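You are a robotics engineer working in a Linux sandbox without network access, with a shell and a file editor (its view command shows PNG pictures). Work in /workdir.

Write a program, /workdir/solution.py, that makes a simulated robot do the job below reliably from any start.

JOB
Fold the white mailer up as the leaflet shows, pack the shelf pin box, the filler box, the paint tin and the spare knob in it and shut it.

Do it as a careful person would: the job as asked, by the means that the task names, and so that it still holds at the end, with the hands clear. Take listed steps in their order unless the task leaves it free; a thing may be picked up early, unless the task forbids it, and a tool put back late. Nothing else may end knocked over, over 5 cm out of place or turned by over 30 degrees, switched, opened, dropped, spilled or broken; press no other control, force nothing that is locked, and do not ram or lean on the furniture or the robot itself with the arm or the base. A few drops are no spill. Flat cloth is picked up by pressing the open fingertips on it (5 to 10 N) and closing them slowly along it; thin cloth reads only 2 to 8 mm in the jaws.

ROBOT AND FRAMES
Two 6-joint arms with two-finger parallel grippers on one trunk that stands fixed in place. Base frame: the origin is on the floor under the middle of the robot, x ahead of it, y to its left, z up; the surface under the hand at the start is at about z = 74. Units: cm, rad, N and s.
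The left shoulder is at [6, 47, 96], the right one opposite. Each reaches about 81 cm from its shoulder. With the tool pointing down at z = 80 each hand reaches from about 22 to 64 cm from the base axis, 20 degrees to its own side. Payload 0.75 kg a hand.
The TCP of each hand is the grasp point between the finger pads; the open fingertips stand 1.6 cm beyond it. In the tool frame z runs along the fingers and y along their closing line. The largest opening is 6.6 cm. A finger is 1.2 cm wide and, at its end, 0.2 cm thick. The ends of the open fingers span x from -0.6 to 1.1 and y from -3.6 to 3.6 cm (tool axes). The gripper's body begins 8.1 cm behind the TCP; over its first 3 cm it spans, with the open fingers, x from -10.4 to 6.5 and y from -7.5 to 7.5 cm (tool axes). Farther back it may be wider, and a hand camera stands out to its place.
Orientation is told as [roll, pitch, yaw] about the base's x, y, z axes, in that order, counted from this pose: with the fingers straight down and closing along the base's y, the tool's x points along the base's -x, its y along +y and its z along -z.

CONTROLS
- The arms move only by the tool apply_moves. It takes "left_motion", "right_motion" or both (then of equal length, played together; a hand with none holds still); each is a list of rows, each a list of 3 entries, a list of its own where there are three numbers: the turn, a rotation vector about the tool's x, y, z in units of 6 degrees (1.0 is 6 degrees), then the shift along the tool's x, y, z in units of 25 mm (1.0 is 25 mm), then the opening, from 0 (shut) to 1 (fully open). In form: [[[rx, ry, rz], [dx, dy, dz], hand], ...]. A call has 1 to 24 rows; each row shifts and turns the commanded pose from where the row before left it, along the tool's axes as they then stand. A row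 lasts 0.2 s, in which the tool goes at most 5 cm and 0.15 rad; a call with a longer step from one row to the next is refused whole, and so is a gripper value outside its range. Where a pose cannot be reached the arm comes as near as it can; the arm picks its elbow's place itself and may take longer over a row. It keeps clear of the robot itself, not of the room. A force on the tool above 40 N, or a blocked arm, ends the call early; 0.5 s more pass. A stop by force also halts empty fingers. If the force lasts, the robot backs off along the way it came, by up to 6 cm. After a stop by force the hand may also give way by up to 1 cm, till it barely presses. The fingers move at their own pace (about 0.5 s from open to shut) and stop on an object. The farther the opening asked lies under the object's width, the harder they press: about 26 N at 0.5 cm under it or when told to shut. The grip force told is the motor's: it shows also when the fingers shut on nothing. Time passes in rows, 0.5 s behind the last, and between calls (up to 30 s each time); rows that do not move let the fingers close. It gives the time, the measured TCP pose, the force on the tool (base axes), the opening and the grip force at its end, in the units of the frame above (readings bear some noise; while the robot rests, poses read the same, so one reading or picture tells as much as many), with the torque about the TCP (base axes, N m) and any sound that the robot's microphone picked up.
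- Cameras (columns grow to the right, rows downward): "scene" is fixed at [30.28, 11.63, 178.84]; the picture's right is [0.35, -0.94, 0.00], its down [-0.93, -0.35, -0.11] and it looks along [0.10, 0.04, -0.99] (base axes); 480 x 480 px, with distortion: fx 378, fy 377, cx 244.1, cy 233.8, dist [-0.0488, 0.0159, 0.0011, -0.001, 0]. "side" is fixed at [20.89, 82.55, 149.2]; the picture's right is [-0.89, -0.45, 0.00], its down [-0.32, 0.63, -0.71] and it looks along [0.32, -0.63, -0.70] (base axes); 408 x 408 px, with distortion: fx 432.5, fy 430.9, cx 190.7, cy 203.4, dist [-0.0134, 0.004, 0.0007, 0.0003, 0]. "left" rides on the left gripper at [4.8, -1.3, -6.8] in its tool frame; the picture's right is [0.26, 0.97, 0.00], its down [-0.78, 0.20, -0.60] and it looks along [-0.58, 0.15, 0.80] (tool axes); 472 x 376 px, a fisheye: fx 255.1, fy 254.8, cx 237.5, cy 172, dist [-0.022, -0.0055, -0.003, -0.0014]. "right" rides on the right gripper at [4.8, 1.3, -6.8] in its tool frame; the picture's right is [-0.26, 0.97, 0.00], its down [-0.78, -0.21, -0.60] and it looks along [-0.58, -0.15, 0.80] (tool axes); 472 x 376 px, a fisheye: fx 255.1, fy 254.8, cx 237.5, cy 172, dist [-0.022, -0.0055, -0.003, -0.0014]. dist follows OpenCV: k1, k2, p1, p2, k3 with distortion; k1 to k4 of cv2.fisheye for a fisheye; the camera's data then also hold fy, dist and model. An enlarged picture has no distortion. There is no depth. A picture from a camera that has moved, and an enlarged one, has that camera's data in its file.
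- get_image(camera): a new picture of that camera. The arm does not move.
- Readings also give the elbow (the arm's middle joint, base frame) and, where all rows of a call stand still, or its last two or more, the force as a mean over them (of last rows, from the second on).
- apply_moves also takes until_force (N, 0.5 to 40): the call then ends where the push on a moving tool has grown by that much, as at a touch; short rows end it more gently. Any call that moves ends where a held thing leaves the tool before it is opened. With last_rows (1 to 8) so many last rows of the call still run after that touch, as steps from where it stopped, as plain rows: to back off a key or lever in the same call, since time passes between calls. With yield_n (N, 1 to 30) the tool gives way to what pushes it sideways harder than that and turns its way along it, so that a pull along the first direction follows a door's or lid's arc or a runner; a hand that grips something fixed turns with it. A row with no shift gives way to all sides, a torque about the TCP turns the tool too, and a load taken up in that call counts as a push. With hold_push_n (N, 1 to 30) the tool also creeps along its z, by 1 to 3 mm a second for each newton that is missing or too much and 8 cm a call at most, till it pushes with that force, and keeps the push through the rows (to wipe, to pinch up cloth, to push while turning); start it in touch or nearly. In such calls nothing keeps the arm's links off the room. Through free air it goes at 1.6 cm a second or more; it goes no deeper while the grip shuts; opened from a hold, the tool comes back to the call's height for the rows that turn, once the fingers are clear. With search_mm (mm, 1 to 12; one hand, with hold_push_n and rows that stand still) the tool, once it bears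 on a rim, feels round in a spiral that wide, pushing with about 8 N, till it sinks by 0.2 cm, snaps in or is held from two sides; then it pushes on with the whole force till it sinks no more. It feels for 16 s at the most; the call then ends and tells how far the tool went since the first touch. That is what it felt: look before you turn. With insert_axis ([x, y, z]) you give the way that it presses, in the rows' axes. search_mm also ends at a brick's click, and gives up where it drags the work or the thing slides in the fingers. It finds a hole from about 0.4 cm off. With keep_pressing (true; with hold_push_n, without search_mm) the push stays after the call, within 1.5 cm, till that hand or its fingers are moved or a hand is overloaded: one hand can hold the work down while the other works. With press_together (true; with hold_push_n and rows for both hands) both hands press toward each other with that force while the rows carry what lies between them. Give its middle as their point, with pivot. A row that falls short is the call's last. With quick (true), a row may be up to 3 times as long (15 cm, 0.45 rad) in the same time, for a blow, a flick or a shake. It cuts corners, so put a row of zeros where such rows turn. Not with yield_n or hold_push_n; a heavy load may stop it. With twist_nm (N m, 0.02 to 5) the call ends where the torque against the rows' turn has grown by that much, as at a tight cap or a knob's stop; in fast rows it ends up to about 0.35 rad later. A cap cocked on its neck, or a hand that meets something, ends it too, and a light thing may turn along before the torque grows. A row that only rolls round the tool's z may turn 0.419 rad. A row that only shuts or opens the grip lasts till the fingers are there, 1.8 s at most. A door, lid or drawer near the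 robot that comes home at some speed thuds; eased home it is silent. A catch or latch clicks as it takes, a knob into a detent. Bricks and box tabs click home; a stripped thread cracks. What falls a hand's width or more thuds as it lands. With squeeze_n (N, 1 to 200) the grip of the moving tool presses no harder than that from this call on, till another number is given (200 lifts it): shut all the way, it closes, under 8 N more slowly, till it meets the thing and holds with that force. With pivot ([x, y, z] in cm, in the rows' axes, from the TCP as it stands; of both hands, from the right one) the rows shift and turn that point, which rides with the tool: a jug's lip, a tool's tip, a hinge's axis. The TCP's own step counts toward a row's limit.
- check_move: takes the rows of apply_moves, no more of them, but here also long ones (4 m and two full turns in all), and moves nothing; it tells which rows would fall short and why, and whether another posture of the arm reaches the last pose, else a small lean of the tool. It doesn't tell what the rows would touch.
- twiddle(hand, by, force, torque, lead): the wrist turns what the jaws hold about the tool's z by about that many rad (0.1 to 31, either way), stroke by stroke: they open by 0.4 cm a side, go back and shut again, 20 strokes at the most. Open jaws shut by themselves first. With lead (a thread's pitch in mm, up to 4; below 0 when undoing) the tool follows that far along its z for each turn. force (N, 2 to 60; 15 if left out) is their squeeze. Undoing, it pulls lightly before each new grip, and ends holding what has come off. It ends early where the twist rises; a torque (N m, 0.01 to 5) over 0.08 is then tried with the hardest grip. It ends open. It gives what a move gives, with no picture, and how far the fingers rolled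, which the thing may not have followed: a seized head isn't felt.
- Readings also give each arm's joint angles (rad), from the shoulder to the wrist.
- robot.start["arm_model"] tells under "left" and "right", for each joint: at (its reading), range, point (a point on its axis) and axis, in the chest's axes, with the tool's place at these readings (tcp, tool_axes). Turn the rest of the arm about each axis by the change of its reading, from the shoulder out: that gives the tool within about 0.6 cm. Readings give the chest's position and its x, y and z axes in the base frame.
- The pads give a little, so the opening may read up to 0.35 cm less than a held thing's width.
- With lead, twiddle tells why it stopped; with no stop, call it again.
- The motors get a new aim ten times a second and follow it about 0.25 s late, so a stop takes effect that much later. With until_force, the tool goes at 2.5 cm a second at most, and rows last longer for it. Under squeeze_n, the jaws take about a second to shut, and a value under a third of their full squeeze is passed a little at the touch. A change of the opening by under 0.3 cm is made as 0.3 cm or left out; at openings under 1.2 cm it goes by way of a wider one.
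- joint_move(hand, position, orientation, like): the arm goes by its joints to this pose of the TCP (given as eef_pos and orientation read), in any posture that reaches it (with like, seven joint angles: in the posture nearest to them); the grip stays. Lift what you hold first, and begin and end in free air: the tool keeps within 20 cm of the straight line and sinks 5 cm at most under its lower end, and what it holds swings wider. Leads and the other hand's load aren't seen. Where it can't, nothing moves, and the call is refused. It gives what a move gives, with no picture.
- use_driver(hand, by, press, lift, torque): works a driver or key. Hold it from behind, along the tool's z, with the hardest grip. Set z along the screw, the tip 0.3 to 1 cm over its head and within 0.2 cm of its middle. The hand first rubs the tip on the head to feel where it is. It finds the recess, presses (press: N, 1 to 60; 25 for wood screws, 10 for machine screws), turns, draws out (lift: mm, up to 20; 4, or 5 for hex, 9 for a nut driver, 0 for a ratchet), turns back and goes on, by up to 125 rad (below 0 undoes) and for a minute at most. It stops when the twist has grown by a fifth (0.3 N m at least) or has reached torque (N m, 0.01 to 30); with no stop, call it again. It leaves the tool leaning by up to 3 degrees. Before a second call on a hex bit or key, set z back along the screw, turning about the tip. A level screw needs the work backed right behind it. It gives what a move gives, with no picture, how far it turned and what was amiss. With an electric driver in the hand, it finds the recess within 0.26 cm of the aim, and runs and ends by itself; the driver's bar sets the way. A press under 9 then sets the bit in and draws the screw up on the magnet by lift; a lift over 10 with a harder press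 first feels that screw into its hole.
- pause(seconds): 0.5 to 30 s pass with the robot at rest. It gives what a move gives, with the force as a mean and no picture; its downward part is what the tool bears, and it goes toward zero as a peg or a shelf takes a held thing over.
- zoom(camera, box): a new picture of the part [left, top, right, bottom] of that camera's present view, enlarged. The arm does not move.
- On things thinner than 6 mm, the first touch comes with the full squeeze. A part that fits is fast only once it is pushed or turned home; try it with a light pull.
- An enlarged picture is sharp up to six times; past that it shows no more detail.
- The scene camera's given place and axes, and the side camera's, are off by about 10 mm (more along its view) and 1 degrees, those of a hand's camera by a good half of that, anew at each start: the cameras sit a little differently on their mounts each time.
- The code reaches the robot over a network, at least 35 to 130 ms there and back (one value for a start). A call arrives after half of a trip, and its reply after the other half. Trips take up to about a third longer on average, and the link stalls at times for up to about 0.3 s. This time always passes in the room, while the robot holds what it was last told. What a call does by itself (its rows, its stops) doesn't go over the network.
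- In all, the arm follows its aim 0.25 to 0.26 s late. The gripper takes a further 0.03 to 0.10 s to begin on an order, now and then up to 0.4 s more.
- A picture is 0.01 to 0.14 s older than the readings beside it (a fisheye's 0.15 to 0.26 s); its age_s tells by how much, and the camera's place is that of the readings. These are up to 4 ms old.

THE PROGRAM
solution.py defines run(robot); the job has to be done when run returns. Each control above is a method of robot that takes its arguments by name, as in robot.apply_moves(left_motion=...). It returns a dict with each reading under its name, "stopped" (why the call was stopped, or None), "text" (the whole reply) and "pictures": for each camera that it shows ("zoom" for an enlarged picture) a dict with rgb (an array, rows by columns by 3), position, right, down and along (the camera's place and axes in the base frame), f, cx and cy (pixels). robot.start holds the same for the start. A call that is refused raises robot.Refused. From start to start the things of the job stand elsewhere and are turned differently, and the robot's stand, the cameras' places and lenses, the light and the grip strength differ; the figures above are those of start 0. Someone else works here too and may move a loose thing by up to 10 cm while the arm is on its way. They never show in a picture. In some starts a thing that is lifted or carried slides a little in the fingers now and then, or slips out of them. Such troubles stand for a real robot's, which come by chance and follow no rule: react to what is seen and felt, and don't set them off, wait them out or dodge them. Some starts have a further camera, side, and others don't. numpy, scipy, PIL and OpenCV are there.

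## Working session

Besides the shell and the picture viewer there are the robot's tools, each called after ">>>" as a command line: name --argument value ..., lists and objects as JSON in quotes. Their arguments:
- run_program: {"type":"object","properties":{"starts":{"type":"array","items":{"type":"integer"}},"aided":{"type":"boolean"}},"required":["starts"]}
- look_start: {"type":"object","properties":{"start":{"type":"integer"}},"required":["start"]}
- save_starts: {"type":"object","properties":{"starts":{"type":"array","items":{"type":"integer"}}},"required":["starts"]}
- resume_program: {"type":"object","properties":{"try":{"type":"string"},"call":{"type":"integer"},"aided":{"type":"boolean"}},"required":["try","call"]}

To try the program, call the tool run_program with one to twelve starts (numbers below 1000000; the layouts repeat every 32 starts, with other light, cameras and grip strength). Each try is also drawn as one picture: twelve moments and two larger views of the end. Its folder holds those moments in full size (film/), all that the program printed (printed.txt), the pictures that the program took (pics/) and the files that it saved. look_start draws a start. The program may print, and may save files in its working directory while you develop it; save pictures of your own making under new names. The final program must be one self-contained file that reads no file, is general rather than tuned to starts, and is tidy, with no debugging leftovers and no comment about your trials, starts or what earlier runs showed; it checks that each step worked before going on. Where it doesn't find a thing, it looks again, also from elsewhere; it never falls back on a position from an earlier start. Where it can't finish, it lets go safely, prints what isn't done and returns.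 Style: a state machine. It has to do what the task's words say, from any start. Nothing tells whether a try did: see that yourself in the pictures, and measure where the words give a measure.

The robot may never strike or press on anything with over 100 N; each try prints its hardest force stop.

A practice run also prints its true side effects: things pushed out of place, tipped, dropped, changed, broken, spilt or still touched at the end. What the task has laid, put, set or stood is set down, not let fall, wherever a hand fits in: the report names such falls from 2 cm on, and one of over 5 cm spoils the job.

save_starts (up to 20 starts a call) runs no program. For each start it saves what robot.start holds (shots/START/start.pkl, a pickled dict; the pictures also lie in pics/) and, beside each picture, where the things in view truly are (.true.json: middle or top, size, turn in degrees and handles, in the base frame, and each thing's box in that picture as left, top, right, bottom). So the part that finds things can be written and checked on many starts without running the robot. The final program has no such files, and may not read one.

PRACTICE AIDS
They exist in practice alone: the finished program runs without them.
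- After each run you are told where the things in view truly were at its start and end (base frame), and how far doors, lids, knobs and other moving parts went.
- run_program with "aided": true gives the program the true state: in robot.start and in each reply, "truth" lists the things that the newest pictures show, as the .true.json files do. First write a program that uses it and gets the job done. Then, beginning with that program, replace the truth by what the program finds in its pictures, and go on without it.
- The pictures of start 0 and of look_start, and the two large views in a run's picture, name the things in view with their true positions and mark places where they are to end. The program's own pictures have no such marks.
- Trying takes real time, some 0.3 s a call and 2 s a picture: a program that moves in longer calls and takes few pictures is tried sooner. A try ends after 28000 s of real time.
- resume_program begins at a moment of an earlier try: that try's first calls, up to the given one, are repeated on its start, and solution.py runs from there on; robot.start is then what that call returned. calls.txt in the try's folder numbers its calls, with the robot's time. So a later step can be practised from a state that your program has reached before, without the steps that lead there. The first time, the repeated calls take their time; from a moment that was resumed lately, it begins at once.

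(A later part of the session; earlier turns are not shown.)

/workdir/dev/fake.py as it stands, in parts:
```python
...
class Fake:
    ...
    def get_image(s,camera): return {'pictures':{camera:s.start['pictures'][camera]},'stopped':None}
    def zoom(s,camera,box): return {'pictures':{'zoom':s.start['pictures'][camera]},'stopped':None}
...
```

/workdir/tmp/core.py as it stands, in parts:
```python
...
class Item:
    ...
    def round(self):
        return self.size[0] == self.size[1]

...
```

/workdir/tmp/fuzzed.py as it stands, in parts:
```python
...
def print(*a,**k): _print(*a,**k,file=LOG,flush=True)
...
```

```bash
cd /workdir && cat src/60_hands.py
```

```text
# ---------------------------------------------------------------- hands at work on the mailer

RIDGE_GAP = 4.2    # of the fingers that hold the mailer by a closed side
PARKED = {'left': np.array([0, -.3, 1.9, 0, 1.3, 0]), 'right': np.array([.2, -.3, 1.9, 0, 1.3, 0])}


def pinch_stroke(angles, name, grip, path, gap, back=4., **details):
    """Comes in along the fingers, pinches a panel and takes it through a list of folds."""
    shapes = [{**angles, **step} for step in path]
    poses = [placed(shape)[INDEX[name]] @ grip for shape in shapes]
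    closed = name in EARS and angles['inner ' + name[-1]] > 78
    touch = (name, *side_names(name[-1]), 'back ear ' + name[-1]) if closed else (name, PANELS[name].parent)
    return Stroke([poses[0] @ shift(z=-back), poses[0]] + poses, [gap, gap] + [2 * HALF] * len(poses),
                  [angles, angles] + shapes, touch, name=name, **details)


def bearing(name, point, shape, R):
    """The pose, turned as R, in which the shut fingers just bear on a panel's underside near a point of the flat blank."""
    move, panel = placed(shape)[INDEX[name]], PANELS[name]
    normal, shifts = -move[:3, 2], np.arange(0, 4, .07)
    near = np.stack(np.meshgrid(*[np.arange(-4, 4.1, .25)] * 2), -1).reshape(-1, 2) + point
    near = (apply(move, np.insert(near[within(panel.outline, near)], 2, 0, 1)) - apply(move, [(*point, 0)])) @ R
    blocked = finger_distance(near - shifts[:, None, None] * (normal @ R), 0).min(-1) < .05
    tip = apply(move, [(*point, 0)])[0] + normal * shifts[blocked].max(initial=0)
    return pose(R, tip)


def push_stroke(name, point, shapes, turns, release, touch=(), **details):
    """The shut fingers bear on a panel through the shapes, and go back with it as far as the shape numbered release."""
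    poses = [bearing(name, p, shape, R) for p, shape, R in zip(np.broadcast_to(point, (len(shapes), 2)), shapes, turns)]
    order = [*range(len(poses)), *range(len(poses) - 2, release - 1, -1)]
    first, last = (shift(*placed(shapes[k])[INDEX[name], :3, 2] * -.9) @ poses[k] for k in (0, release))
    return Stroke([first @ shift(z=-4), first, *(poses[k] for k in order), last @ shift(z=-5)], 0,
                  [shapes[k] for k in (0, 0, *order, release)], (name, *touch), name=name, peak=2 + len(poses), **details)


def leaning(lean, azimuth, roll):
    """A hand's turn, in degrees: its wrist leans toward the azimuth, and without a roll the depth camera is uppermost."""
    return spin(2, azimuth * DEG) @ spin(1, lean * DEG) @ spin(0, np.pi) @ spin(2, roll * DEG)


def turning(first, last, roll, sx, shares):
    """Turns on the way from one (lean, azimuth) to another, mirrored for the side with sx = -1."""
    return [leaning(lean, 90 - sx * (90 - azimuth), sx * roll)
            for lean, azimuth in first + np.subtract(last, first) * shares[:, None]]


def ear_tops(angles, n):
    """The frame between the top corners of a side's ears, and how far apart these are."""
    moves = placed(angles)
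    front, back = (apply(moves[INDEX[wall + ' ear ' + n]], [(SIGN[n] * 11.05, y, HALF)])[0] for wall, y in (('front', -10.86), ('back', 10.86)))
    _, y, z = back - front
    return pose(spin(0, np.arctan2(z, y)), (front + back) / 2), np.hypot(y, z)


def slanted(sx, sy, degrees):
    return sx * np.sin(degrees * DEG), sy * np.cos(degrees * DEG)


def both_ways(grip):
    return grip, grip @ FLIP


def through(names, corners, step=6.):
    """Folds in small steps along a list of angle tuples."""
    corners = np.array(corners, float).reshape(-1, len(names))
    rows = [corners[0]]
    for a, b in zip(corners, corners[1:]):
        rows += list(np.linspace(a, b, int(abs(b - a).max() / step) + 2)[1:])
    return [dict(zip(names, row)) for row in rows]


class Hands:
    """Looking, reaching, pinching and dragging."""

    def __init__(self, robot):
        self.robot = robot
        self.arms = {side: Arm(robot, side) for side in SHOULDER}
        self.left, self.right = self.arms['left'], self.arms['right']
        self.left.partner, self.right.partner = self.right, self.left
        self.box = Tracker(self.arms)
        self.room = None
        self.holding = False
        self.rng = np.random.default_rng(0)
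        self.setbacks = 0          # troubles since a step last went through
        self.fumbles = collections.Counter()    # pinches for dragging that failed, by panel
        self.sure = False          # the mailer has just been found unmoved, after a close look that did not show it
        self.under_way = []        # the sets of folds that the present stroke may leave
        self.skew = np.zeros(3)    # what the scene camera's places are off by

    def obstacles(self, arm):
        known = [apply(self.box.frame, card(self.box.angles)), self.room.points] if self.room else []
        return np.vstack([*known, arm.partner.outline()])

    def travel(self, arm, T, gap=None, wrist=None):
        """Takes the hand through free air to a pose in the base frame."""
        gap = arm.grip if gap is None else gap
        if arm.adrift:
            arm.resync()
        way = route(arm.side, arm.aim + arm.offset, arm.aim_for(T, wrist) + arm.offset, max(gap, arm.gap), self.obstacles(arm),
                    4.5 if arm.gripping else 2, self.rng)
        if way is None:
            raise Trouble('no free way for the %s hand' % arm.side)
        for q in way:
            arm.cross(q - arm.offset, gap)
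        miss = gap_between(forward(arm.side, arm.links()), forward(arm.side, arm.aim))
        if np.linalg.norm(miss[:3]) > 3 or np.linalg.norm(miss[3:]) > 6 * DEG:
            arm.resync()
            raise Trouble('the %s hand did not arrive' % arm.side)
        arm.learn_lag()

    def trace(self, arm, poses, gaps=None, **options):
        arm.trace(self.box.frame @ np.array(poses), gaps, **options)

    def look(self, arm, level=True):
        if not self.box.look(arm, level) and not self.sure:
            raise Unseen('the mailer is not where it was expected')

    def vantages(self, arm, target, nearest, farthest):
        """Free poses from which the hand's camera looks down on a point, and the effort of going to each."""
        rng = self.rng
        turns = leaning(*rng.uniform([0, -180, -180], [65, 180, 180], (2000, 3)).T)
        sights = apply(arm.mount, SIGHT * rng.uniform(nearest, farthest, (len(turns), 1)))
        poses = pose(turns, target - np.einsum('nij,nj->ni', turns, sights))
        q = inverse(arm.side, poses)
        effort = np.linalg.norm((q - arm.aim) * [4, 4, 3, 1, 1.5, .7], axis=1)
        usable = np.flatnonzero((joint_room(q) > .05) & ((poses @ arm.mount)[:, 2, :3] @ SIGHT < -.55))
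        usable = usable[np.argsort(effort[usable] + rng.uniform(0, 3, len(usable)))[:150]]
        usable = usable[free_distance(arm.side, q[usable], OPEN, self.obstacles(arm)) > 3 + 2 * arm.gripping][:50]
        return poses[usable], effort[usable]

    def viewpoints(self, arm):
        """Such poses for the mailer, the most telling first."""
        box, points = self.box, card(self.box.angles)
        weights = np.maximum([box.doubt.get(NAMES[i], 0) for i in CARD_OWNER], .5) ** 2
        poses, effort = self.vantages(arm, apply(box.frame, [np.average(points, 0, weights) / 2 + points.mean(0) / 2])[0], 21, 30)
        clear = clear_of_fingers(arm.sample, arm.mount)
        left = np.array([Sight(arm.sample, clear, *box.prior(arm, inv(box.frame) @ T)).promise() for T in poses]).reshape(-1, 25)
        return poses[np.argsort(np.log(np.hypot(left[:, 9:], 1.2 * DEG)).sum(1) + .4 * np.log(left[:, 6:9]).sum(1) + .15 * effort)]

    def overview(self, arm, names=(), within=2.5):
        """Looks at the mailer from well chosen places until it is found and these creases' angles are known."""
        failed = []
        for _ in range(4):
            T = next((T for T in self.viewpoints(arm) if all(np.linalg.norm((T - F)[:3, 0]) > .6 for F in failed)), None)
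            if T is not None:
                self.travel(arm, T, 0 if arm.gripping else OPEN, 1)
                if not self.box.look(arm):
                    failed.append(T)
                    self.box.disturb(2, 6)
                elif all(self.box.doubt[name] < within for name in names):
                    return
        if len(failed) == 4 or self.box.slide.any():
            raise Trouble('the mailer is not where it was expected')

    def check(self, arm, doubt, cm=.7, degrees=3, hidden=()):
        """After a stroke: measures the mailer's place, and which of the possible folds it has."""
        box, folds = self.box, next(iter(self.under_way), {})
        box.disturb(cm, degrees)
        box.expect({name: angle for name, angle in box.angles.items() if angle > 5 and box.doubt[name] < 3}, 3)
        box.outcomes = self.under_way
        box.expect(folds, doubt)
        self.overview(arm, set(folds) - box.locked - set(hidden))
        self.under_way = []

    def undertake(self, *outcomes):
        """Notes the sets of folds that a stroke may leave: these, or the present ones."""
        self.under_way = [*outcomes, {name: self.box.angles[name] for name in outcomes[0]}]

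    def park(self, arm):
        self.travel(arm, forward(arm.side, PARKED[arm.side]), OPEN, 1)

    def make_room(self, arm):
        if abs(arm.partner.aim - PARKED[arm.partner.side]).max() > .2:
            self.park(arm.partner)

    def survey(self, near, radius, yaws):
        """Finds the mailer and maps the table, first with the scene camera and then with the left hand's."""
        box, picture = self.box, self.robot.get_image(camera='scene')['pictures']['scene']
        view = TopView(picture, shift(*self.skew) @ camera_pose(picture))
        spot, score = view.find(view.only(view.white), faces(box.angles), near, radius, yaws)
        if score < .3:
            raise Trouble('the mailer is not in sight')
        self.room = Room(view, spot, box.angles)
        box.disturb(3, 4, spot)
        self.park(self.right)
        self.overview(self.left)
        self.skew[:2] += box.spot[:2] - spot[:2]
        self.room = Room(TopView(picture, shift(*self.skew) @ camera_pose(picture)), box.spot, box.angles)

    # choosing where the mailer has to lie for a stroke

    def hold_margins(self, holds, frames):
        poses = frames[..., None, :, :] @ holds
        margins = reach_margin('right', poses[..., None, :, :], 1)
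        return poses, np.minimum(margins, (poses[..., 0, 3] - self.room.front - 4) / 10)

    def margin(self, arm, stroke, frames):
        poses = frames[..., None, :, :] @ stroke.poses[stroke.keys]
        margin = reach_margin(arm.side, poses, stroke.wrist)
        if hasattr(stroke, 'rests'):
            margin = np.minimum(margin, (apply(frames, stroke.rests)[..., 0].min(-1) - self.room.front - 1) / 10)
        if stroke.holds is not None:
            margin = np.minimum(margin, self.hold_margins(stroke.holds, frames)[1].max(-1))
        return margin

    def keeps_from(self, arm, stroke, frame, points):
        q = inverse(arm.side, frame @ stroke.poses[stroke.keys], stroke.wrist)
        local = apply(inv(forward(arm.side, q)), points)
        return min(body_distance(arm.side, local).min(), finger_distance(local, OPEN).min(),
                   arm_distance(arm.side, q, points).min())

    def best_hold(self, stroke, frame, spare):
        """The right hand's best pose for holding the mailer during a stroke of the left; None if there is none."""
        poses, margins = self.hold_margins(stroke.holds, frame)
        firm = ~CARRIED[INDEX['outer ' + 'LR'[int(stroke.holds[0, 0, 3] > 0)]], CARD_OWNER]
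        swept = np.vstack([card(stroke.shapes[k])[firm] for k in stroke.keys[::2]])
        things = np.vstack([self.room.points, apply(frame, swept[swept[:, 2] > 1])])
        for i in np.argsort(-np.minimum(margins, .2 if stroke.holds[0, 2, 3] > 3 else .3), kind='stable'):
            near, outline = apply(inv(poses[i]), things), arm_outline('right', inverse('right', poses[i]), OPEN)
            if (margins[i] > spare / 20 and body_distance('right', near).min() > .5 + spare / 2
                    and (stroke.holds[i, 2, 3] > 3 or finger_distance(near, OPEN).min() > .8 + spare / 2)
                    and self.keeps_from(self.left, stroke, frame, outline) > 2 + spare):
                return stroke.holds[i]
        return None

    def is_free(self, arm, stroke, frame, spare=0.):
        q = inverse(arm.side, frame @ stroke.poses[stroke.keys], stroke.wrist)
        return (self.keeps_from(arm, stroke, frame, self.room.points) > 1.5 + spare
                and all(arm_distance(arm.side, q[i], apply(frame, card(stroke.shapes[k]))) > 1 + spare
                        for i, k in enumerate(stroke.keys))
                and (stroke.holds is None or self.best_hold(stroke, frame, spare) is not None))

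    def possible(self, strokes, frame, least, spare=0.):
        """The strokes that the left arm can make with the mailer in this frame, the best first."""
        arm = self.left
        margins = [self.margin(arm, stroke, frame) for stroke in strokes]
        order = np.argsort([self.rng.uniform(0, .15 * self.setbacks) - min(m, .4) - .15 * (stroke.wrist == arm.wrist)
                            for m, stroke in zip(margins, strokes)])
        return (strokes[i] for i in order if margins[i] > least and self.is_free(arm, strokes[i], frame, spare))

    def fitting(self, strokes):
        strokes = [stroke for stroke in strokes if stroke.clearance('left') > .1]
        if not strokes:
            raise Trouble('the hand does not fit in')
        return strokes + [stroke.other_wrist() for stroke in strokes]

    def worth(self, strokes, worth, least=.1):
        """Lowers each spot's worth to how well the left arm could make one of the strokes there; under the least it is 0."""
        worth = worth.copy()
        if strokes[0].holds is not None:
            good = worth > least
            worth[good] = np.minimum(worth[good], self.hold_margins(strokes[0].holds, SPOT_FRAMES[good])[1].max(-1))
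        good = worth > least
        frames, best = SPOT_FRAMES[good], np.full(good.sum(), -1.)
        for stroke in strokes:
            hopeful = np.flatnonzero(best < worth[good])
            for T in stroke.poses[[len(stroke.poses) * 2 // 3, 0]]:
                hopeful = hopeful[reach_margin('left', frames[hopeful, None] @ T, stroke.wrist) > np.maximum(best[hopeful], least)]
            best[hopeful] = np.maximum(best[hopeful], self.margin(self.left, stroke, frames[hopeful]))
        worth[good] = np.minimum(worth[good], best)
        return worth * (worth > least)

    def suitable(self, strokes):
        """Each free spot's worth for one of the strokes; where few suit, tighter ones count too."""
        margins = self.room.margin(self.box.angles, SPOT_FRAMES)
        for room, least in ((0, .1), (0, .05), (-1.1, .05), (-2.1, .05), (-3.1, .03))[min(2 * self.setbacks, 4):]:
            worth = self.worth(strokes, .35 * (margins > room), least)
            if (worth > 0).sum() > 8:
                break
        return worth

    def choose(self, strokes, later=tuple, modest=False):
        """The best of the strokes; first the mailer is dragged round, if need be, to where the later ones also suit."""
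        strokes = self.fitting(strokes)
        for least, spare in [(.08, 0), (.02, -.5), (.02, -.5), (0, -1), (-.03, -1)][modest or self.setbacks > 1:]:
            for stroke in self.possible(strokes, self.box.frame, least, spare):
                return stroke
            if least >= 0:
                worth = self.suitable(strokes)
                thens = [self.worth(self.fitting(group), worth) for group in later()]
                self.bring(strokes, worth, sum(np.where(then > 0, 50 * (.35 - then), 35) for then in thens))
        raise Trouble('no place is found for the mailer')

    def handles(self, angles, least=-.05):
        """The best pinches by which the mailer can be dragged from where it lies; a wing or a tight fit is the last resort."""
        options = [('wing ' + n, (sx * 10, 17), slanted(sx, 1, slant), 0) for n, sx in SIGN.items() for slant in (80, 55)
                   if angles['back'] > 60 and angles['wing ' + n] < 10]
        if angles['front'] > RAISED:
            ways = [(3, -9.5, 45)] if angles['tuck'] > 40 else [(2.4, -8.8, 0), (3.5, -8.8, 35)]
            options += [('front', (sx * x, y), slanted(sx, -1, slant), max(angles['front'], 50)) for sx in (-1, 1) for x, y, slant in ways]
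        for wall, sy in (('front', -1), ('back', 1)):
            for n, sx in SIGN.items():
                ear = wall + ' ear ' + n
                if angles['front'] < 60 and max(angles[ear], angles[wall]) > RAISED:
                    options += [(ear, (sx * 11.3, sy * 8.5), slanted(sx, sy, slant), max(angles[ear], 52 * (angles[wall] < 30)))
                                for slant in (90, 60, 40)]
        options += [('front ear ' + n, (sx * x, -8.9), slanted(-sx, -1, slant), 90)
                    for n, sx in SIGN.items() if angles['inner ' + n] > 78 for x, slant in ((12, 15), (12.35, 28), (13.1, 40))]
        strokes = [pinch_stroke(angles, name, grip, [{name: angle}], 5.8 if angle > angles[name] + 10 else 4)
                   for name, tip, toward, angle in options for grip in both_ways(on_panel(name, tip, toward))]
        for stroke in strokes:
            stroke.ease = stroke.clearance('left')
        strokes = [way for stroke in strokes if stroke.ease > .8 - .5 * (angles['tuck'] > 40) for way in (stroke, stroke.other_wrist())]
        strokes = list(self.possible(strokes, self.box.frame, least))
        return ([stroke for stroke in strokes if 'wing' not in stroke.name and stroke.ease > .8] or strokes)[:5]

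    def bring(self, strokes, worth, penalty=0):
        """Drags the mailer to a spot of high worth and low penalty for the strokes, or as near to one as a single grip allows."""
        arm, start = self.left, spot_cell(self.box.spot)
        stands = self.room.margin(self.box.angles, SPOT_FRAMES)
        price = 1 + 2 * np.clip(1.5 - stands, 0, 9) ** 2
        penalty = penalty + np.where(worth > 0, 60 * (.35 - worth), np.inf) + 2 * price
        tightest = min(stands[start] - 1, stands[np.isfinite(penalty)].min(initial=0) - .5)
        plans = []
        for handle in self.handles(self.box.angles):
            usable = (self.margin(arm, handle, SPOT_FRAMES) > .03) & (stands > tightest)
            held = inverse(arm.side, SPOT_FRAMES @ handle.poses[1], handle.wrist)
            plans.append((handle, *spread_from(start, np.where(usable, price, np.inf), held)))
        if not plans:
            raise Trouble('the mailer offers no grip')
        totals = np.array([total + penalty + 40 * self.fumbles[handle.name] for handle, total, _ in plans])
        for spare, k in itertools.product((.7, 0, -.4), np.argsort(totals, axis=None)[:300]):
            i, *cell = np.unravel_index(k, totals.shape)
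            if np.isfinite(totals.flat[k]) and any(self.possible(strokes, SPOT_FRAMES[tuple(cell)], min(.1, worth[tuple(cell)] - .01), spare)):
                return self.drag(plans[i][0], plans[i][2], tuple(cell), start)
        goals = SPOTS[np.isfinite(penalty)]
        if not len(goals):
            raise Trouble('no place is found for the mailer')
        far = abs(wrap(SPOTS[0, 0, :, 2, None] - goals[:, 2])).min(1)
        price = price + self.rng.uniform(0, 20 * self.setbacks, price.shape)
        price[start] = np.inf
        totals = np.array([total + 200 * far + 2 * price for _, total, _ in plans])
        if np.isinf(totals.min()):
            raise Trouble('the mailer cannot be brought into reach')
        i, *cell = np.unravel_index(totals.argmin(), totals.shape)
        self.drag(plans[i][0], plans[i][2], tuple(cell), start)

    def drag(self, handle, back, cell, start):
        arm, spots = self.left, []
        while cell != start:
            spots.insert(0, SPOTS[cell])
            i, j, k = np.subtract(cell, back[cell])
            cell = (i, j, k % SPOTS.shape[2])
        self.fumbles[handle.name] += 1
        self.pinch(arm, handle)
        self.fumbles[handle.name] = 0
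        spots = np.array([self.box.spot] + (spots or [SPOTS[start]]))
        spots[:, 2] = np.unwrap(spots[:, 2])
        for _ in range(2):
            spots[1:-1] = (spots[:-2] + 2 * spots[1:-1] + spots[2:]) / 4
        held = inv(self.box.frame) @ arm.aimed_pose()
        try:
            arm.trace(shift(z=self.box.x[3] + .1) @ on_table(spots[1:]) @ held, speed=2.2)
        finally:
            now = arm.pose() @ inv(held)
            self.box.disturb(1, 3, [now[0, 3], now[1, 3], np.arctan2(now[1, 0], now[0, 0])])
        self.let_go(arm, handle.gaps[0])
        self.box.expect({handle.name: max(self.box.angles[handle.name], sprung_back(handle.shapes[-1][handle.name]))}, 4)
        self.look(arm)

    # holding and pinching

    def hold(self, stroke):
        """The right hand's open fingers press the mailer down by a flap, or with their sides by two ears or a closed side."""
        arm, holds = self.right, (self.best_hold(stroke, self.box.frame, spare) for spare in (.7, 0, -.7))
        T = next((T for T in holds if T is not None), None)
        if T is None:
            raise Trouble('the right hand finds no hold')
        n, high = 'LR'[int(T[0, 3] > 0)], T[2, 3] > 3
        self.lift_hold()
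        views = self.box.frame @ ([pose(leaning(lean, 90 - 90 * SIGN[n] + aside, 0), (SIGN[n] * x, -1, 10))
                                   for x in (14, 17) for lean in (45, 54) for aside in (0, -20, 20)] if high else [shift(z=3.5) @ T])
        ease = np.minimum(reach_margin('right', views[:, None], 1), free_distance('right', inverse('right', views), OPEN, self.obstacles(arm)) / 20)
        self.travel(arm, views[np.minimum(ease, .1).argmax()], OPEN, 1)
        self.box.look(arm)
        if high:
            closed = 'outer ' + n in self.box.locked
            if not closed:
                T = ear_tops(self.box.angles, n)[0] @ pose(T[:3, :3]) @ shift(*-FLANK)
            arm.jaws(RIDGE_GAP if closed else OPEN, rows=1)
            self.travel(arm, self.box.frame @ shift(z=2.2) @ T, wrist=1)
        self.holding = True
        self.trace(arm, [shift(z=1) @ T])
        self.trace(arm, [T], push=19 if high else 15, speed=.35)
        arm.level()
        if high:
            self.box.disturb(.4, 2)
            self.box.expect({name: self.box.angles[name] for name in ('front', 'back', 'outer ' + n, 'front ear ' + n, 'back ear ' + n)}, 7)
        self.note('held', arm=arm)

    def draw_walls(self, n, goal):
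        """The right hand's fingers, lying on side n's ears, close and sink so that the walls come to these angles."""
        arm, box = self.right, self.box
        steps = through(list(goal), [[box.angles[wall] for wall in goal], list(goal.values())], 2.5)
        frames, widths = map(np.array, zip(*[ear_tops({**box.angles, **step}, n) for step in steps]))
        self.trace(arm, frames @ inv(frames[0]) @ inv(box.frame) @ arm.aimed_pose(), arm.grip + widths - widths[0])
        arm.level()
        box.disturb(.3, 1.5)
        box.expect(goal, 6)

    def lift_hold(self):
        arm = self.right
        if self.holding:
            arm.push, self.holding = 0., False
            arm.line(shift(z=2.2 if self.box.locked else 5) @ arm.aimed_pose())
            self.box.disturb(.5, 2)
            self.box.expect({wall: min(self.box.angles[wall], 83) for wall in ('front', 'back')}, 6)

    def release(self):
        if self.holding:
            self.lift_hold()
            self.park(self.right)

    def reach(self, arm, stroke):
        """Goes to where a stroke begins and takes a close look there."""
        if self.holding and (stroke.holds is None or self.keeps_from(arm, stroke, self.box.frame, self.right.outline()) < 1.5):
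            self.release()
        if not self.holding:
            self.make_room(arm)
        self.travel(arm, self.box.frame @ stroke.poses[0], stroke.gaps[0], stroke.wrist)
        if stroke.holds is not None and not self.holding:
            self.hold(stroke)
        self.box.disturb(.3, 1)
        self.look(arm)
        if stroke.rest:
            self.undertake(stroke.rest)

    def pinch(self, arm, stroke):
        self.reach(arm, stroke)
        self.trace(arm, stroke.poses[:2], speed=1.3)
        arm.jaws(0, 26, 6)
        self.box.disturb(.5, 3)
        if not .08 < arm.gap < 1.3:
            raise Trouble('the card is not between the fingers')
        arm.gripping = True

    def let_go(self, arm, gap, back=4.):
        arm.relax()
        arm.jaws(gap)
        arm.line(arm.aimed_pose() @ shift(z=-back))

    def back_off(self, arm):
        """Lets go of whatever the hand has or holds down, and draws it up."""
        pressing = self.holding and arm is self.right
        arm.relax()
        arm.aim = arm.links()
        steps = [lambda: arm.jaws(min(OPEN, arm.gap + 2.5)), arm.resync, lambda: arm.line(shift(z=2) @ arm.aimed_pose() @ shift(z=-5))]
        for step in [self.lift_hold] if pressing else steps:
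            try:
                step()
            except (Trouble, self.robot.Refused) as trouble:
                print('While backing off:', trouble)
```

```bash
cd /workdir && cat > solution.py <<'E'
import cv2,numpy as np
def run(robot):
    T={}
    for c in ('scene','side','left'):
        r=robot.get_image(camera=c)
        for t in r.get('truth',[]): T[t['name']]=t
    M=T['white mailer']; y=np.radians(M['yaw']); R=np.array([[np.cos(y),np.sin(y)],[-np.sin(y),np.cos(y)]])
    print(M['centre'],M['yaw'],M['tilt'])
    for k,t in T.items():
        if 'now' in t:
            if 'lid' in k or 'tuck' in k or 'top' in k: print(k[13:],t['now'])
        elif k.split()[-1] in('tin','knob','box'): print(k,(R@(np.array(t['centre'][:2])-M['centre'][:2])).round(1),t['centre'][2],t.get('tilt'))
    for c in ('side','scene'):
        P=robot.get_image(camera=c)['pictures'][c]; d=np.array([*M['centre'][:2],79])-P['position']
        u=P['cx']+P['f']*(d@P['right'])/(d@P['along']); v=P['cy']+P['f']*(d@P['down'])/(d@P['along'])
        cv2.imwrite(c+'_z.png',robot.zoom(camera=c,box=[int(u-50),int(v-50),int(u+50),int(v+50)])['pictures']['zoom']['rgb'][...,::-1])
E
```

```text
(no output)
```

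>>> resume_program --try "078_start80" --call 661 --aided true

```text
start 80: the program ran to its end; ended at 1281 s after 7 calls; force stops 0; side effects: spares lid is still touched; spares flap is still touched; picture: runs/079_start80/film.png
truly, at the start (base frame, cm): white mailer middle [39.1, 18.8, 74.1], turned -100.0 degrees; shelf pin box middle [37.2, -7.9, 75.4], turned -5.0 degrees; white mailer inside top [39.5, 18.8, 74.3], turned -100.0 degrees; filler box middle [44.7, -9.9, 75.3], turned 78.0 degrees; paint tin middle [35.8, -17.4, 75.5], turned -9.0 degrees; spare knob middle [43.1, -19.0, 75.5], turned -9.0 degrees; shallow blue tray middle [40.2, -13.2, 74.7], turned -9.0 degrees; white mailer right front ear middle [29.3, 9.5, 74.1], turned to -0.0 degrees (shut 90.0, open 0.0); white mailer right outer wall middle [37.2, 7.2, 74.1], turned to -0.0 degrees (shut 90.0, open 0.0); white mailer right wall top middle [36.6, 4.0, 74.1], turned to 0.0 degrees (shut 90.0, open 0.0); white mailer front wall middle [30.9, 20.2, 74.1], turned to 0.0 degrees (shut 90.0, open 0.0); white mailer right inner wall middle [36.1, 0.9, 74.1], turned to 0.0 degrees (shut 90.0, open 0.0); white mailer right back ear middle [45.4, 6.8, 74.1], turned to 0.0 degrees (shut 90.0, open 0.0); white mailer back wall middle [47.3, 17.4, 74.1], turned to -0.0 degrees (shut 90.0, open 0.0); white mailer left front ear middle [32.8, 30.9, 74.1], turned to -0.0 degrees (shut 90.0, open 0.0); white mailer left outer wall middle [41.0, 30.4, 74.1], turned to -0.0 degrees (shut 90.0, open 0.0)
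truly, at the end (base frame, cm): white mailer middle [45.1, 12.6, 74.1], turned 141.0 degrees; shelf pin box middle [42.7, 15.3, 75.3], turned -126.0 degrees; white mailer inside top [44.9, 12.3, 74.3], turned 141.0 degrees; filler box middle [49.0, 11.2, 75.2], turned -123.0 degrees; spare knob middle [47.5, 15.4, 75.4], turned 128.0 degrees; white mailer tuck flap middle [47.8, 15.9, 80.0], turned to 119.9 degrees (shut 90.0, open 0.0); white mailer lid middle [45.0, 12.5, 81.2], turned to 74.7 degrees (shut 90.0, open 0.0); white mailer front wall middle [48.6, 16.8, 77.0], turned to 89.4 degrees (shut 90.0, open 0.0); white mailer left lid wing middle [51.2, 8.1, 79.2], turned to 93.4 degrees (shut 90.0, open 0.0); white mailer right lid wing middle [39.5, 17.8, 79.2], turned to 92.6 degrees (shut 90.0, open 0.0); white mailer left wall top middle [51.7, 7.2, 79.9], turned to 93.2 degrees (shut 90.0, open 0.0); white mailer right wall top middle [38.5, 18.0, 79.9], turned to 92.3 degrees (shut 90.0, open 0.0); white mailer left front ear middle [53.6, 9.6, 76.9], turned to 89.5 degrees (shut 90.0, open 0.0); white mailer right front ear middle [40.5, 20.4, 76.9], turned to 89.5 degrees (shut 90.0, open 0.0); white mailer left inner wall middle [51.4, 7.4, 77.1], turned to 86.1 degrees (shut 90.0, open 0.0); white mailer right inner wall middle [38.8, 17.8, 77.1], turned to 87.0 degrees (shut 90.0, open 0.0)
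truly, parts that move: white mailer right front ear turns from 90 (shut) to 0 (open) degrees: -0 at the start, -8.8 to 156.1 on the way, 89.5 at the end; white mailer right outer wall turns from 90 (shut) to 0 (open) degrees: -0 at the start, -0 to 90.5 on the way, 89.5 at the end; white mailer right wall top turns from 90 (shut) to 0 (open) degrees: 0 at the start, -0.1 to 99.3 on the way, 92.3 at the end; white mailer front wall turns from 90 (shut) to 0 (open) degrees: 0 at the start, 0 to 139.4 on the way, 89.4 at the end; white mailer right inner wall turns from 90 (shut) to 0 (open) degrees: 0 at the start, 0 to 103 on the way, 87 at the end; white mailer right back ear turns from 90 (shut) to 0 (open) degrees: 0 at the start, -1.4 to 157.2 on the way, 89.5 at the end; white mailer back wall turns from 90 (shut) to 0 (open) degrees: -0 at the start, -0.3 to 138.5 on the way, 91.3 at the end; white mailer left front ear turns from 90 (shut) to 0 (open) degrees: -0 at the start, -7.4 to 155.2 on the way, 89.5 at the end
[45.1, 12.6, 74.1] 141.0 0
shelf pin box [ 3.6 -0.6] 75.3 0
filler box [-3.9 -1.4] 75.2 0
paint tin [-0.5 -0.3] 75.4 0
spare knob [-0.1 -3.7] 75.4 0
tuck flap 119.9
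lid 74.7
left lid wing 93.4
right lid wing 92.6
left wall top 93.2
right wall top 92.3
```

```bash
cd /workdir && python - <<'E'
import cv2,numpy as np,glob
L=[(577,(170,0)),(617,(140,0)),(628,(200,0)),(667,(170,0)),(677,(80,0)),(708,(220,0))]
ims=[]
for n,(x,y) in L:
    im=cv2.imread(glob.glob('runs/078_start80/pics/%d_*.png'%n)[0])[y:y+180,x:x+200]
    im=cv2.resize(im,None,fx=2,fy=2,interpolation=cv2.INTER_CUBIC); cv2.putText(im,str(n),(3,14),0,.5,(0,0,255),1); ims.append(im)
cv2.imwrite('tmp/pk.png',np.vstack([np.hstack(ims[:3]),np.hstack(ims[3:])]))
E
```

```text
(no output)
```

View /workdir/tmp/pk.png

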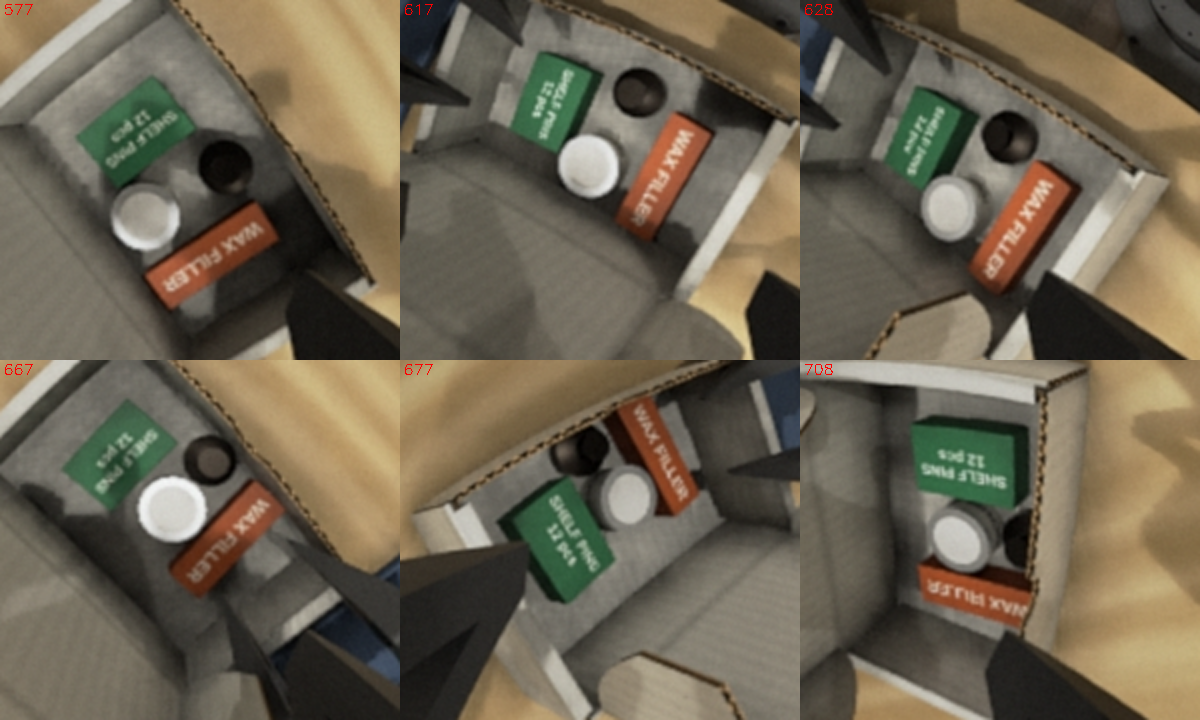

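```bash
cd /workdir && python - <<'E'
import cv2,numpy as np,glob
L=[(635,(220,0)),(643,(220,0)),(685,(220,0)),(648,(160,20)),(656,(170,70)),(607,(80,0))]
ims=[]
for n,(x,y) in L:
    im=cv2.imread(glob.glob('runs/078_start80/pics/%d_*.png'%n)[0])[y:y+220,x:x+250]
    im=cv2.resize(im,None,fx=1.6,fy=1.6,interpolation=cv2.INTER_CUBIC); cv2.putText(im,str(n),(3,14),0,.5,(0,0,255),1); ims.append(im)
cv2.imwrite('tmp/pk.png',np.vstack([np.hstack(ims[:3]),np.hstack(ims[3:])]))
E
sed -n 560,640p runs/078_start80/calls.txt | tr '\n' ';'; cat src/70_fold.py
```

```text
560 1068.6 s apply_moves;561 1069.7 s pause;562 1069.8 s get_image;563 1071.7 s apply_moves;564 1075.5 s apply_moves;565 1076.5 s pause;566 1076.6 s get_image;567 1081.7 s apply_moves;568 1087.3 s pause;569 1090.4 s apply_moves;570 1094.0 s apply_moves;571 1095.0 s pause;572 1095.1 s get_image;573 1098.5 s apply_moves;574 1100.0 s apply_moves;575 1104.6 s apply_moves;576 1107.0 s apply_moves;577 1108.2 s apply_moves;578 1109.3 s pause;579 1109.3 s get_image;580 1111.2 s apply_moves;581 1113.8 s apply_moves;582 1119.2 s apply_moves;583 1122.7 s apply_moves;584 1125.0 s apply_moves;585 1126.1 s apply_moves;586 1127.2 s pause;587 1127.3 s get_image;588 1131.2 s apply_moves;589 1131.9 s apply_moves;590 1135.9 s apply_moves;591 1137.0 s pause;592 1137.1 s get_image;593 1139.0 s apply_moves;594 1140.2 s apply_moves;595 1141.1 s apply_moves;596 1142.5 s apply_moves;597 1143.5 s apply_moves;598 1144.5 s pause;599 1144.6 s get_image;600 1146.7 s apply_moves;601 1149.5 s apply_moves;602 1152.6 s apply_moves;603 1159.2 s pause;604 1160.9 s apply_moves;605 1162.3 s apply_moves;606 1163.5 s apply_moves;607 1165.1 s apply_moves;608 1166.5 s apply_moves;609 1167.6 s pause;610 1167.7 s get_image;611 1174.1 s apply_moves;612 1175.7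 s apply_moves;613 1176.8 s pause;614 1176.8 s get_image;615 1181.7 s apply_moves;616 1187.3 s pause;617 1190.5 s apply_moves;618 1195.1 s apply_moves;619 1196.2 s pause;620 1196.3 s get_image;621 1199.8 s apply_moves;622 1204.4 s apply_moves;623 1209.9 s apply_moves;624 1213.8 s apply_moves;625 1214.8 s apply_moves;626 1215.9 s pause;627 1216.0 s get_image;628 1217.8 s apply_moves;629 1220.8 s apply_moves;630 1223.8 s apply_moves;631 1225.6 s apply_moves;632 1226.8 s apply_moves;633 1227.8 s pause;634 1227.9 s get_image;635 1230.0 s apply_moves;636 1232.6 s apply_moves;637 1233.5 s apply_moves;638 1234.6 s pause;639 1234.7 s get_image;640 1236.8 s apply_moves;

# ---------------------------------------------------------------- folding

class Folder(Hands):

    def pry_strokes(self, angles, ears):
        """One fingertip presses behind a crease while the other lifts the ear's edge off the table."""
        strokes, leans = [], (0, 0, 10, 20, 30, 40)
        for name in ears:
            panel = PANELS[name]
            heel = np.array([7.44 * panel.out[0], 7.8 * np.sign(panel.crease[1]), 2 * HALF + .07])
            flat = about(heel, -2.8 * DEG * panel.axis) @ aimed(heel + panel.out * OPEN / 2, -EZ, panel.out)
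            shapes = [{**angles, name: lean} for lean in leans]
            for T in both_ways(flat):
                poses = [shift(z=3 * (k == 0)) @ about(heel, panel.axis * lean * DEG) @ T for k, lean in enumerate(leans)]
                strokes.append(Stroke(poses, OPEN, shapes, (name, panel.parent), name=name, rests=[heel, heel + 7 * panel.out]))
        return strokes

    def best_pry(self, ears):
        """How to lift one of these ears or, while the mailer offers no grip, any ear that will give one."""
        angles = self.box.angles
        if self.handles(angles):
            return self.choose(self.pry_strokes(angles, [ear for ear in ears if angles[ear] > 3] or ears))
        strokes = self.fitting(self.pry_strokes(angles, [ear for ear in EARS if max(angles[ear], angles[PANELS[ear].parent]) < RAISED]))
        strokes = sorted(self.possible(strokes, self.box.frame, 0), key=lambda stroke: (angles[stroke.name] < 3, stroke.name not in ears))
        for least, stroke in itertools.product((.12, 0, -.5), strokes):
            if self.handles({**angles, stroke.name: RAISED + 2}, least):
                return stroke
        raise Trouble('no ear is within reach')

    def land(self, arm, T, out):
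        """Sets the fingertips down with a firm push, again until they stand where they should."""
        for _ in range(3):
            self.trace(arm, [shift(z=1.2) @ T], push=0)
            self.trace(arm, [T], push=7, speed=.3)
            arm.follow([arm.aim], push=np.clip(arm.push + .6 * (20 - arm.force[2]), 0, 12))
            servo = wrap(arm.links() - arm.aim)
            self.look(arm)
            miss = gap_between(T, self.box.hand(arm))
            print('    miss out %.2f along %.2f z %.2f tilt %.1f F %s push %.0f' % (miss[:3] @ out, miss[:3] @ np.cross(out, EZ), miss[2], miss[3:] @ np.cross(out, EZ) / DEG, arm.force.round(), arm.push))
            if -.35 < miss[:3] @ out < .85 and np.linalg.norm(miss[:2]) < 1.1 and miss[2] < .17:
                return
            arm.bias += .3 * servo

    def pry(self, stroke):
        arm, panel, box = self.left, PANELS[stroke.name], self.box
        before = box.angles[stroke.name]
        self.reach(arm, stroke)
        self.land(arm, stroke.poses[1], panel.out)
        arm.leaning = True
        arm.jaws(2.6, 12, 5)
        T = arm.aimed_pose()
        heel = apply(T, [[0, -arm.gap / 2 * np.sign(stroke.poses[1, :3, 1] @ panel.out), 0]])[0]
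        axis = box.frame[:3, :3] @ panel.axis
        arm.trace([shift(z=.15 * np.sin(a)) @ about(heel, axis * a) @ T for a in np.r_[2, np.linspace(6, 38, 7)] * DEG])
        arm.wait(2)
        self.note('lifted', snap=False)
        arm.relax()
        T = arm.aimed_pose()
        arm.trace([shift(z=z) @ T for z in (.5, 1, 1.5)] + [shift(z=3) @ T @ shift(z=-2)], [2.6, 2.6, OPEN, OPEN])
        box.disturb(1, 4)
        box.expect({stroke.name: max(before + 6, 12)}, 9)
        self.look(arm)

    def bend_strokes(self, angles, name, grips, names, there, back, rest, gap, **details):
        """Pinches a panel, takes creases through the angles there and eases them back to where they will rest."""
        there, back = through(names, there), through(names, there[-1:] + back)
        return [pinch_stroke(angles, name, way, there + back, gap, peak=2 + len(there), rest=dict(zip(names, rest)), **details)
                for grip in grips for way in both_ways(grip)]

    def bend(self, stroke, push=8):
        arm = self.left
        self.pinch(arm, stroke)
        self.note('pinched', snap=False)
        self.trace(arm, stroke.poses[2:stroke.peak], 0, push=push)
        arm.wait(6)
        self.note('peak')
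        self.trace(arm, stroke.poses[stroke.peak:], 0, push=push / 2)
        self.let_go(arm, stroke.gaps[0])
        self.check(arm, 12, 1, 6)

    def wall_strokes(self, angles, wall, n, top=151):
        """Stands a wall up by its raised ear: first half way, then well past upright, with the ear flattened."""
        ear, sx, sy = wall + ' ear ' + n, SIGN[n], PANELS[wall].out[1]
        now, raised = angles[wall], angles[ear]
        if now < 30:
            grips = [on_panel(ear, (sx * 11.3, sy * 8.5), slanted(sx, sy, slant)) for slant in (60, 70)]
            return self.bend_strokes(angles, ear, grips, [wall, ear], [(now, 52), (now + 10, 54), (70, 54)], [(38, 40)], (41, 31), 5.8)
        steep = wall == 'front' and angles['back'] < 30
        ways = [(10.2, 9.3, 0), (10.2, 9.3, 15), (10.8, 9.4, 30)] if steep else [(11.2, 9.4, 40), (11.8, 9.1, 40), (11.4, 9.3, 50)]
        there = [(max(now, 48), min(raised, 14)), (max(now, 65) + 5, 5), (max(now + 10, 92), 2), (126, 0), (top, -16)]
        grips = [on_panel(ear, (sx * x, sy * y), slanted(sx, sy, slant)) for x, y, slant in ways]
        return self.bend_strokes(angles, ear, grips, [wall, ear], there, [(126, 0), (88, 3)], (sprung_back(top - 4), 3), 5)

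    def holds(self, angles, n):
        """How the right hand can hold the mailer at the end opposite to side n: by the closed side, the ears or the flap."""
        sx, far = -SIGN[n], 'outer ' + OPPOSITE[n]
        if far in self.box.locked:
            turns = [leaning(lean, 90 - 90 * sx + aside, 0) for aside in (0, -20 * sx) for lean in (70, 58)]
            return np.array([pose(R, (sx * 8.49, -2, 6.1) - R @ FLANK) for R in turns])
        if max(angles[far], angles['outer ' + n]) > 10:
            turns = [leaning(lean, 90 - 90 * sx, 0) for lean in (66, 72)]
            return np.array([pose(R, (sx * 8.49, 0, 6.1) - R @ FLANK) for R in turns])
        return np.array([pose(leaning(lean, 90 - 90 * sx + aside, 0), (sx * x, 0, 2 * HALF + .5 * np.sin(lean * DEG)))
                         for x in (12.5, 18.5) for lean in (20, 33, 45) for aside in (0, -25, 25)])

    def ear_strokes(self, angles, wall, n):
        """Pushes an ear round, well past square."""
        ear, sx, sy = wall + ' ear ' + n, SIGN[n], PANELS[wall].out[1]
        now = angles[wall]
        path = through([ear, wall], [(angles[ear], now), (angles[ear] + 25, now + 4), (110, now + 2), (153, now - 2)], 9)
        shapes, turned = [{**angles, **step} for step in path], np.array([step[ear] for step in path])
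        ways = ([((20, -90), (32, 10), 180), ((30, -50), (32, 10), -45), ((40, -50), (32, 10), 135)] if wall == 'front' else
                [((48, azimuth), (35, -65), roll) for azimuth in (-30, -15) for roll in (-45, 45)])
        return [push_stroke(ear, (sx * 12.2, sy * 7.3), shapes, turning(first, last, roll, sx, turned / 153),
                            max((turned < 80).sum() - 1, 0), rest={ear: 88, wall: now - 4}, holds=self.holds(angles, n))
                for first, last, roll in ways]

    def sweep(self, stroke):
        arm = self.left
        self.reach(arm, stroke)
        self.trace(arm, stroke.poses[:stroke.peak], 0, speed=1.5)
        arm.wait(5)
        self.note('peak')
        self.trace(arm, stroke.poses[stroke.peak:], 0)
        self.check(arm, 15, 1, 5)

    def tilt_strokes(self, angles, n):
        """Tips the mailer by its front wall onto a side's flap, which the table then creases."""
        sx, outer, strokes = SIGN[n], PANELS['outer ' + n], []
        path = through(['front'], [(angles['front'],), (91,)], 8)
        tilts = np.r_[np.zeros(len(path)), np.linspace(7, 50, 7), np.linspace(43, 0, 7)] * DEG
        for slant in (0, -20):
            for grip in both_ways(on_panel('front', (sx * 3, -8.8), slanted(sx, -1, slant))):
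                stroke = pinch_stroke(angles, 'front', grip, path + path[-1:] * 14, 4, peak=len(path) + 9,
                                      rest={'outer ' + n: 23, 'front': 84})
                stroke.poses[2:] = np.array([about(outer.crease, -outer.axis * tilt) for tilt in tilts]) @ stroke.poses[2:]
                strokes.append(stroke)
        return strokes

    def side_turns(self, n, turned):
        """For both ways round of the hand: where along the side it works, and its turns as the side's creases add up."""
        return [(y, [spin(0, np.interp(now, (110, 160), (0, aslant)) * DEG)
                     @ leaning(np.interp(now, (105, 175), (38, 0)), 90 - 90 * SIGN[n], roll * SIGN[n]) for now in turned])
                for roll, y, aslant in ((-90, -1.9, 0), (90, -3.2, 15))]

    def side_stroke(self, n, poses, gaps, shapes, peak):
        return Stroke(poses, gaps, shapes, side_names(n) + ['front ear ' + n, 'back ear ' + n], name='inner ' + n,
                      holds=self.holds(shapes[0], n), peak=peak)

    def roll_strokes(self, angles, n):
        """The inner finger wipes the wall's top over the ears and takes the inner wall down; the outer one backs it."""
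        sx, names = SIGN[n], side_names(n)
        angles = {**angles, 'front': 90, 'back': 89}
        outer = angles[names[0]]
        rise = through(names + ['at'], [(outer, 0, 0, 19.5), (max(outer, 55), 4, 4, 18.6), (90, 8, 8, 17.8)], 5)
        path = rise + through(names + ['at'], [(90, 8, 8, 17.8), (90, 88, 14, 18), (90, 90, 55, 18.6), (90, 90, 74, 18.9)], 5)[1:]
        shapes, turned, strokes = [{**angles, **step} for step in path], [sum(step[name] for name in names) for step in path], []
        for y, turns in self.side_turns(n, turned):
            poses, gaps = [], []
            for shape, R, now in zip(shapes, turns, turned):
                T = bearing(names[2], (sx * shape['at'], y), shape, R)
                gaps.append(np.clip(np.interp(now, (140, 168, 195, 225), (7.6, 11.7, 11.3, 9.05)) - sx * T[0, 3], 0, OPEN))
                poses.append(T @ shift(y=gaps[-1] / 2 * np.sign(sx * R[0, 1])))
            strokes.append(self.side_stroke(n, [shift(3.5 * sx, 0, 2) @ poses[0], shift(x=1.5 * sx) @ poses[0], *poses],
                                            [0, 0] + gaps, [angles] * 2 + shapes, 2 + len(rise)))
        return strokes

    def reroll_strokes(self, angles, n):
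        """A side that has sprung open again is stood up by the outer finger before the inner one takes it down."""
        sx, names = SIGN[n], side_names(n)
        path = through(names + ['turned', 'x', 'z', 'gap'],
                       [(50, 48, 30, 105, 20, 3.8, OPEN), (50, 48, 50, 105, 11.8, 3.6, 6.4), (90, 48, 40, 112, 9.1, 4.6, 5.4),
                        (90, 62, 40, 130, 9.1, 4.6, 4.9), (90, 80, 40, 153, 9.1, 4.1, 4.2), (90, 90, 50, 168, 9.1, 3.4, 3.4),
                        (90, 90, 74, 175, 9.05, 2.7, 2.5)], 5)
        strokes, shapes, gaps = [], [{**angles, 'front': 90, 'back': 89, **step} for step in path], [step['gap'] for step in path]
        for y, turns in self.side_turns(n, [step['turned'] for step in path]):
            poses = [pose(R, (sx * step['x'], y, step['z'])) @ shift(y=-step['gap'] / 2 * np.sign(sx * R[0, 1])) for step, R in zip(path, turns)]
            strokes.append(self.side_stroke(n, poses, gaps, shapes, 2))
        return strokes

    def square_walls(self, stroke, n):
        """The holding hand draws the walls upright by side n's ears; it sits down anew where these have slipped away."""
        box, slack = self.box, None
        for _ in range(8):
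            self.look(self.left)
            if box.angles['front'] > 86 and 85.5 < box.angles['back'] < 89.5:
                return
            now = ear_tops(box.angles, n)[1] - self.right.grip
            if slack is not None and now > slack + .6:
                self.hold(stroke)
                slack = None
            else:
                slack = now if slack is None else slack
                self.draw_walls(n, {wall: min(goal, box.angles[wall] + 9) for wall, goal in (('front', 89.5), ('back', 87.5))})
        raise Trouble('the walls do not stand upright')

    def roll(self, stroke):
        arm, box, n = self.left, self.box, stroke.name[-1]
        self.release()
        self.travel(arm, box.frame @ shift(stroke.poses[-1, 0, 3] * .7, -1, 13) @ stroke.poses[-1], OPEN, stroke.wrist)
        self.look(arm)
        self.hold(stroke)
        if box.locked:
            self.look(arm, level=False)
        else:
            self.square_walls(stroke, OPPOSITE[n])
        self.travel(arm, box.frame @ stroke.poses[0], stroke.gaps[0], stroke.wrist)
        arm.clicks = self.right.clicks = 0
        self.undertake({'outer ' + n: 50, 'front': 84, 'back': 80})
        self.trace(arm, stroke.poses[:stroke.peak], stroke.gaps[:stroke.peak], speed=.7)
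        self.note('risen')
        self.under_way = [closed_side(n)] + [dict(zip(side_names(n), (51, 49, inner)), front=84, back=80) for inner in (3, 60)]
        self.trace(arm, stroke.poses[stroke.peak:], stroke.gaps[stroke.peak:], speed=.7)
        self.note('roll 90/90')
        self.click(stroke)

    def clicked(self):
        return self.left.clicks + self.right.clicks > 1

    def click(self, stroke):
        """Squeezes the inner wall's foot against the outer wall, so that its tabs slide over the slots, and pushes them in.

        Where they will not go, the holding hand eases the front and back walls out, and then in.
        """
        arm, box, n = self.left, self.box, stroke.name[-1]
        sx, y, held = SIGN[n], stroke.poses[-1, 1, 3], self.right.grip
        R = spin(1, -3 * sx * DEG) @ stroke.poses[-1, :3, :3]
        for height, squeeze, ease in ((1, 7, 0), (.7, 7, 0), (1, 11, .5), (.7, 11, .2), (1, 11, -.4), (.4, 7, 0)):
            if ease and not box.locked:
                self.right.jaws(min(OPEN, held + ease))
            self.trace(arm, [pose(R, (sx * 7.5, y, height))], 3.4, push=0, speed=.4)
            self.trace(arm, [pose(R, (sx * 8.5, y, height + .1))], .9, speed=.15, squeeze_n=40)
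            arm.jaws(0, 40, 6)
            self.note('squeezed')
            arm.jaws(0, squeeze, 4)
            self.trace(arm, [pose(R, (sx * 8.5, y, height - .4))], push=12, speed=.1)
            self.note('pushed', snap=False)
            if self.clicked():
                box.lock(closed_side(n))
                self.under_way = []
                break
        self.let_go(arm, 3, 7)
        self.release()
        self.check(arm, 10, hidden=['top ' + n, 'front ear ' + n, 'back ear ' + n])
```

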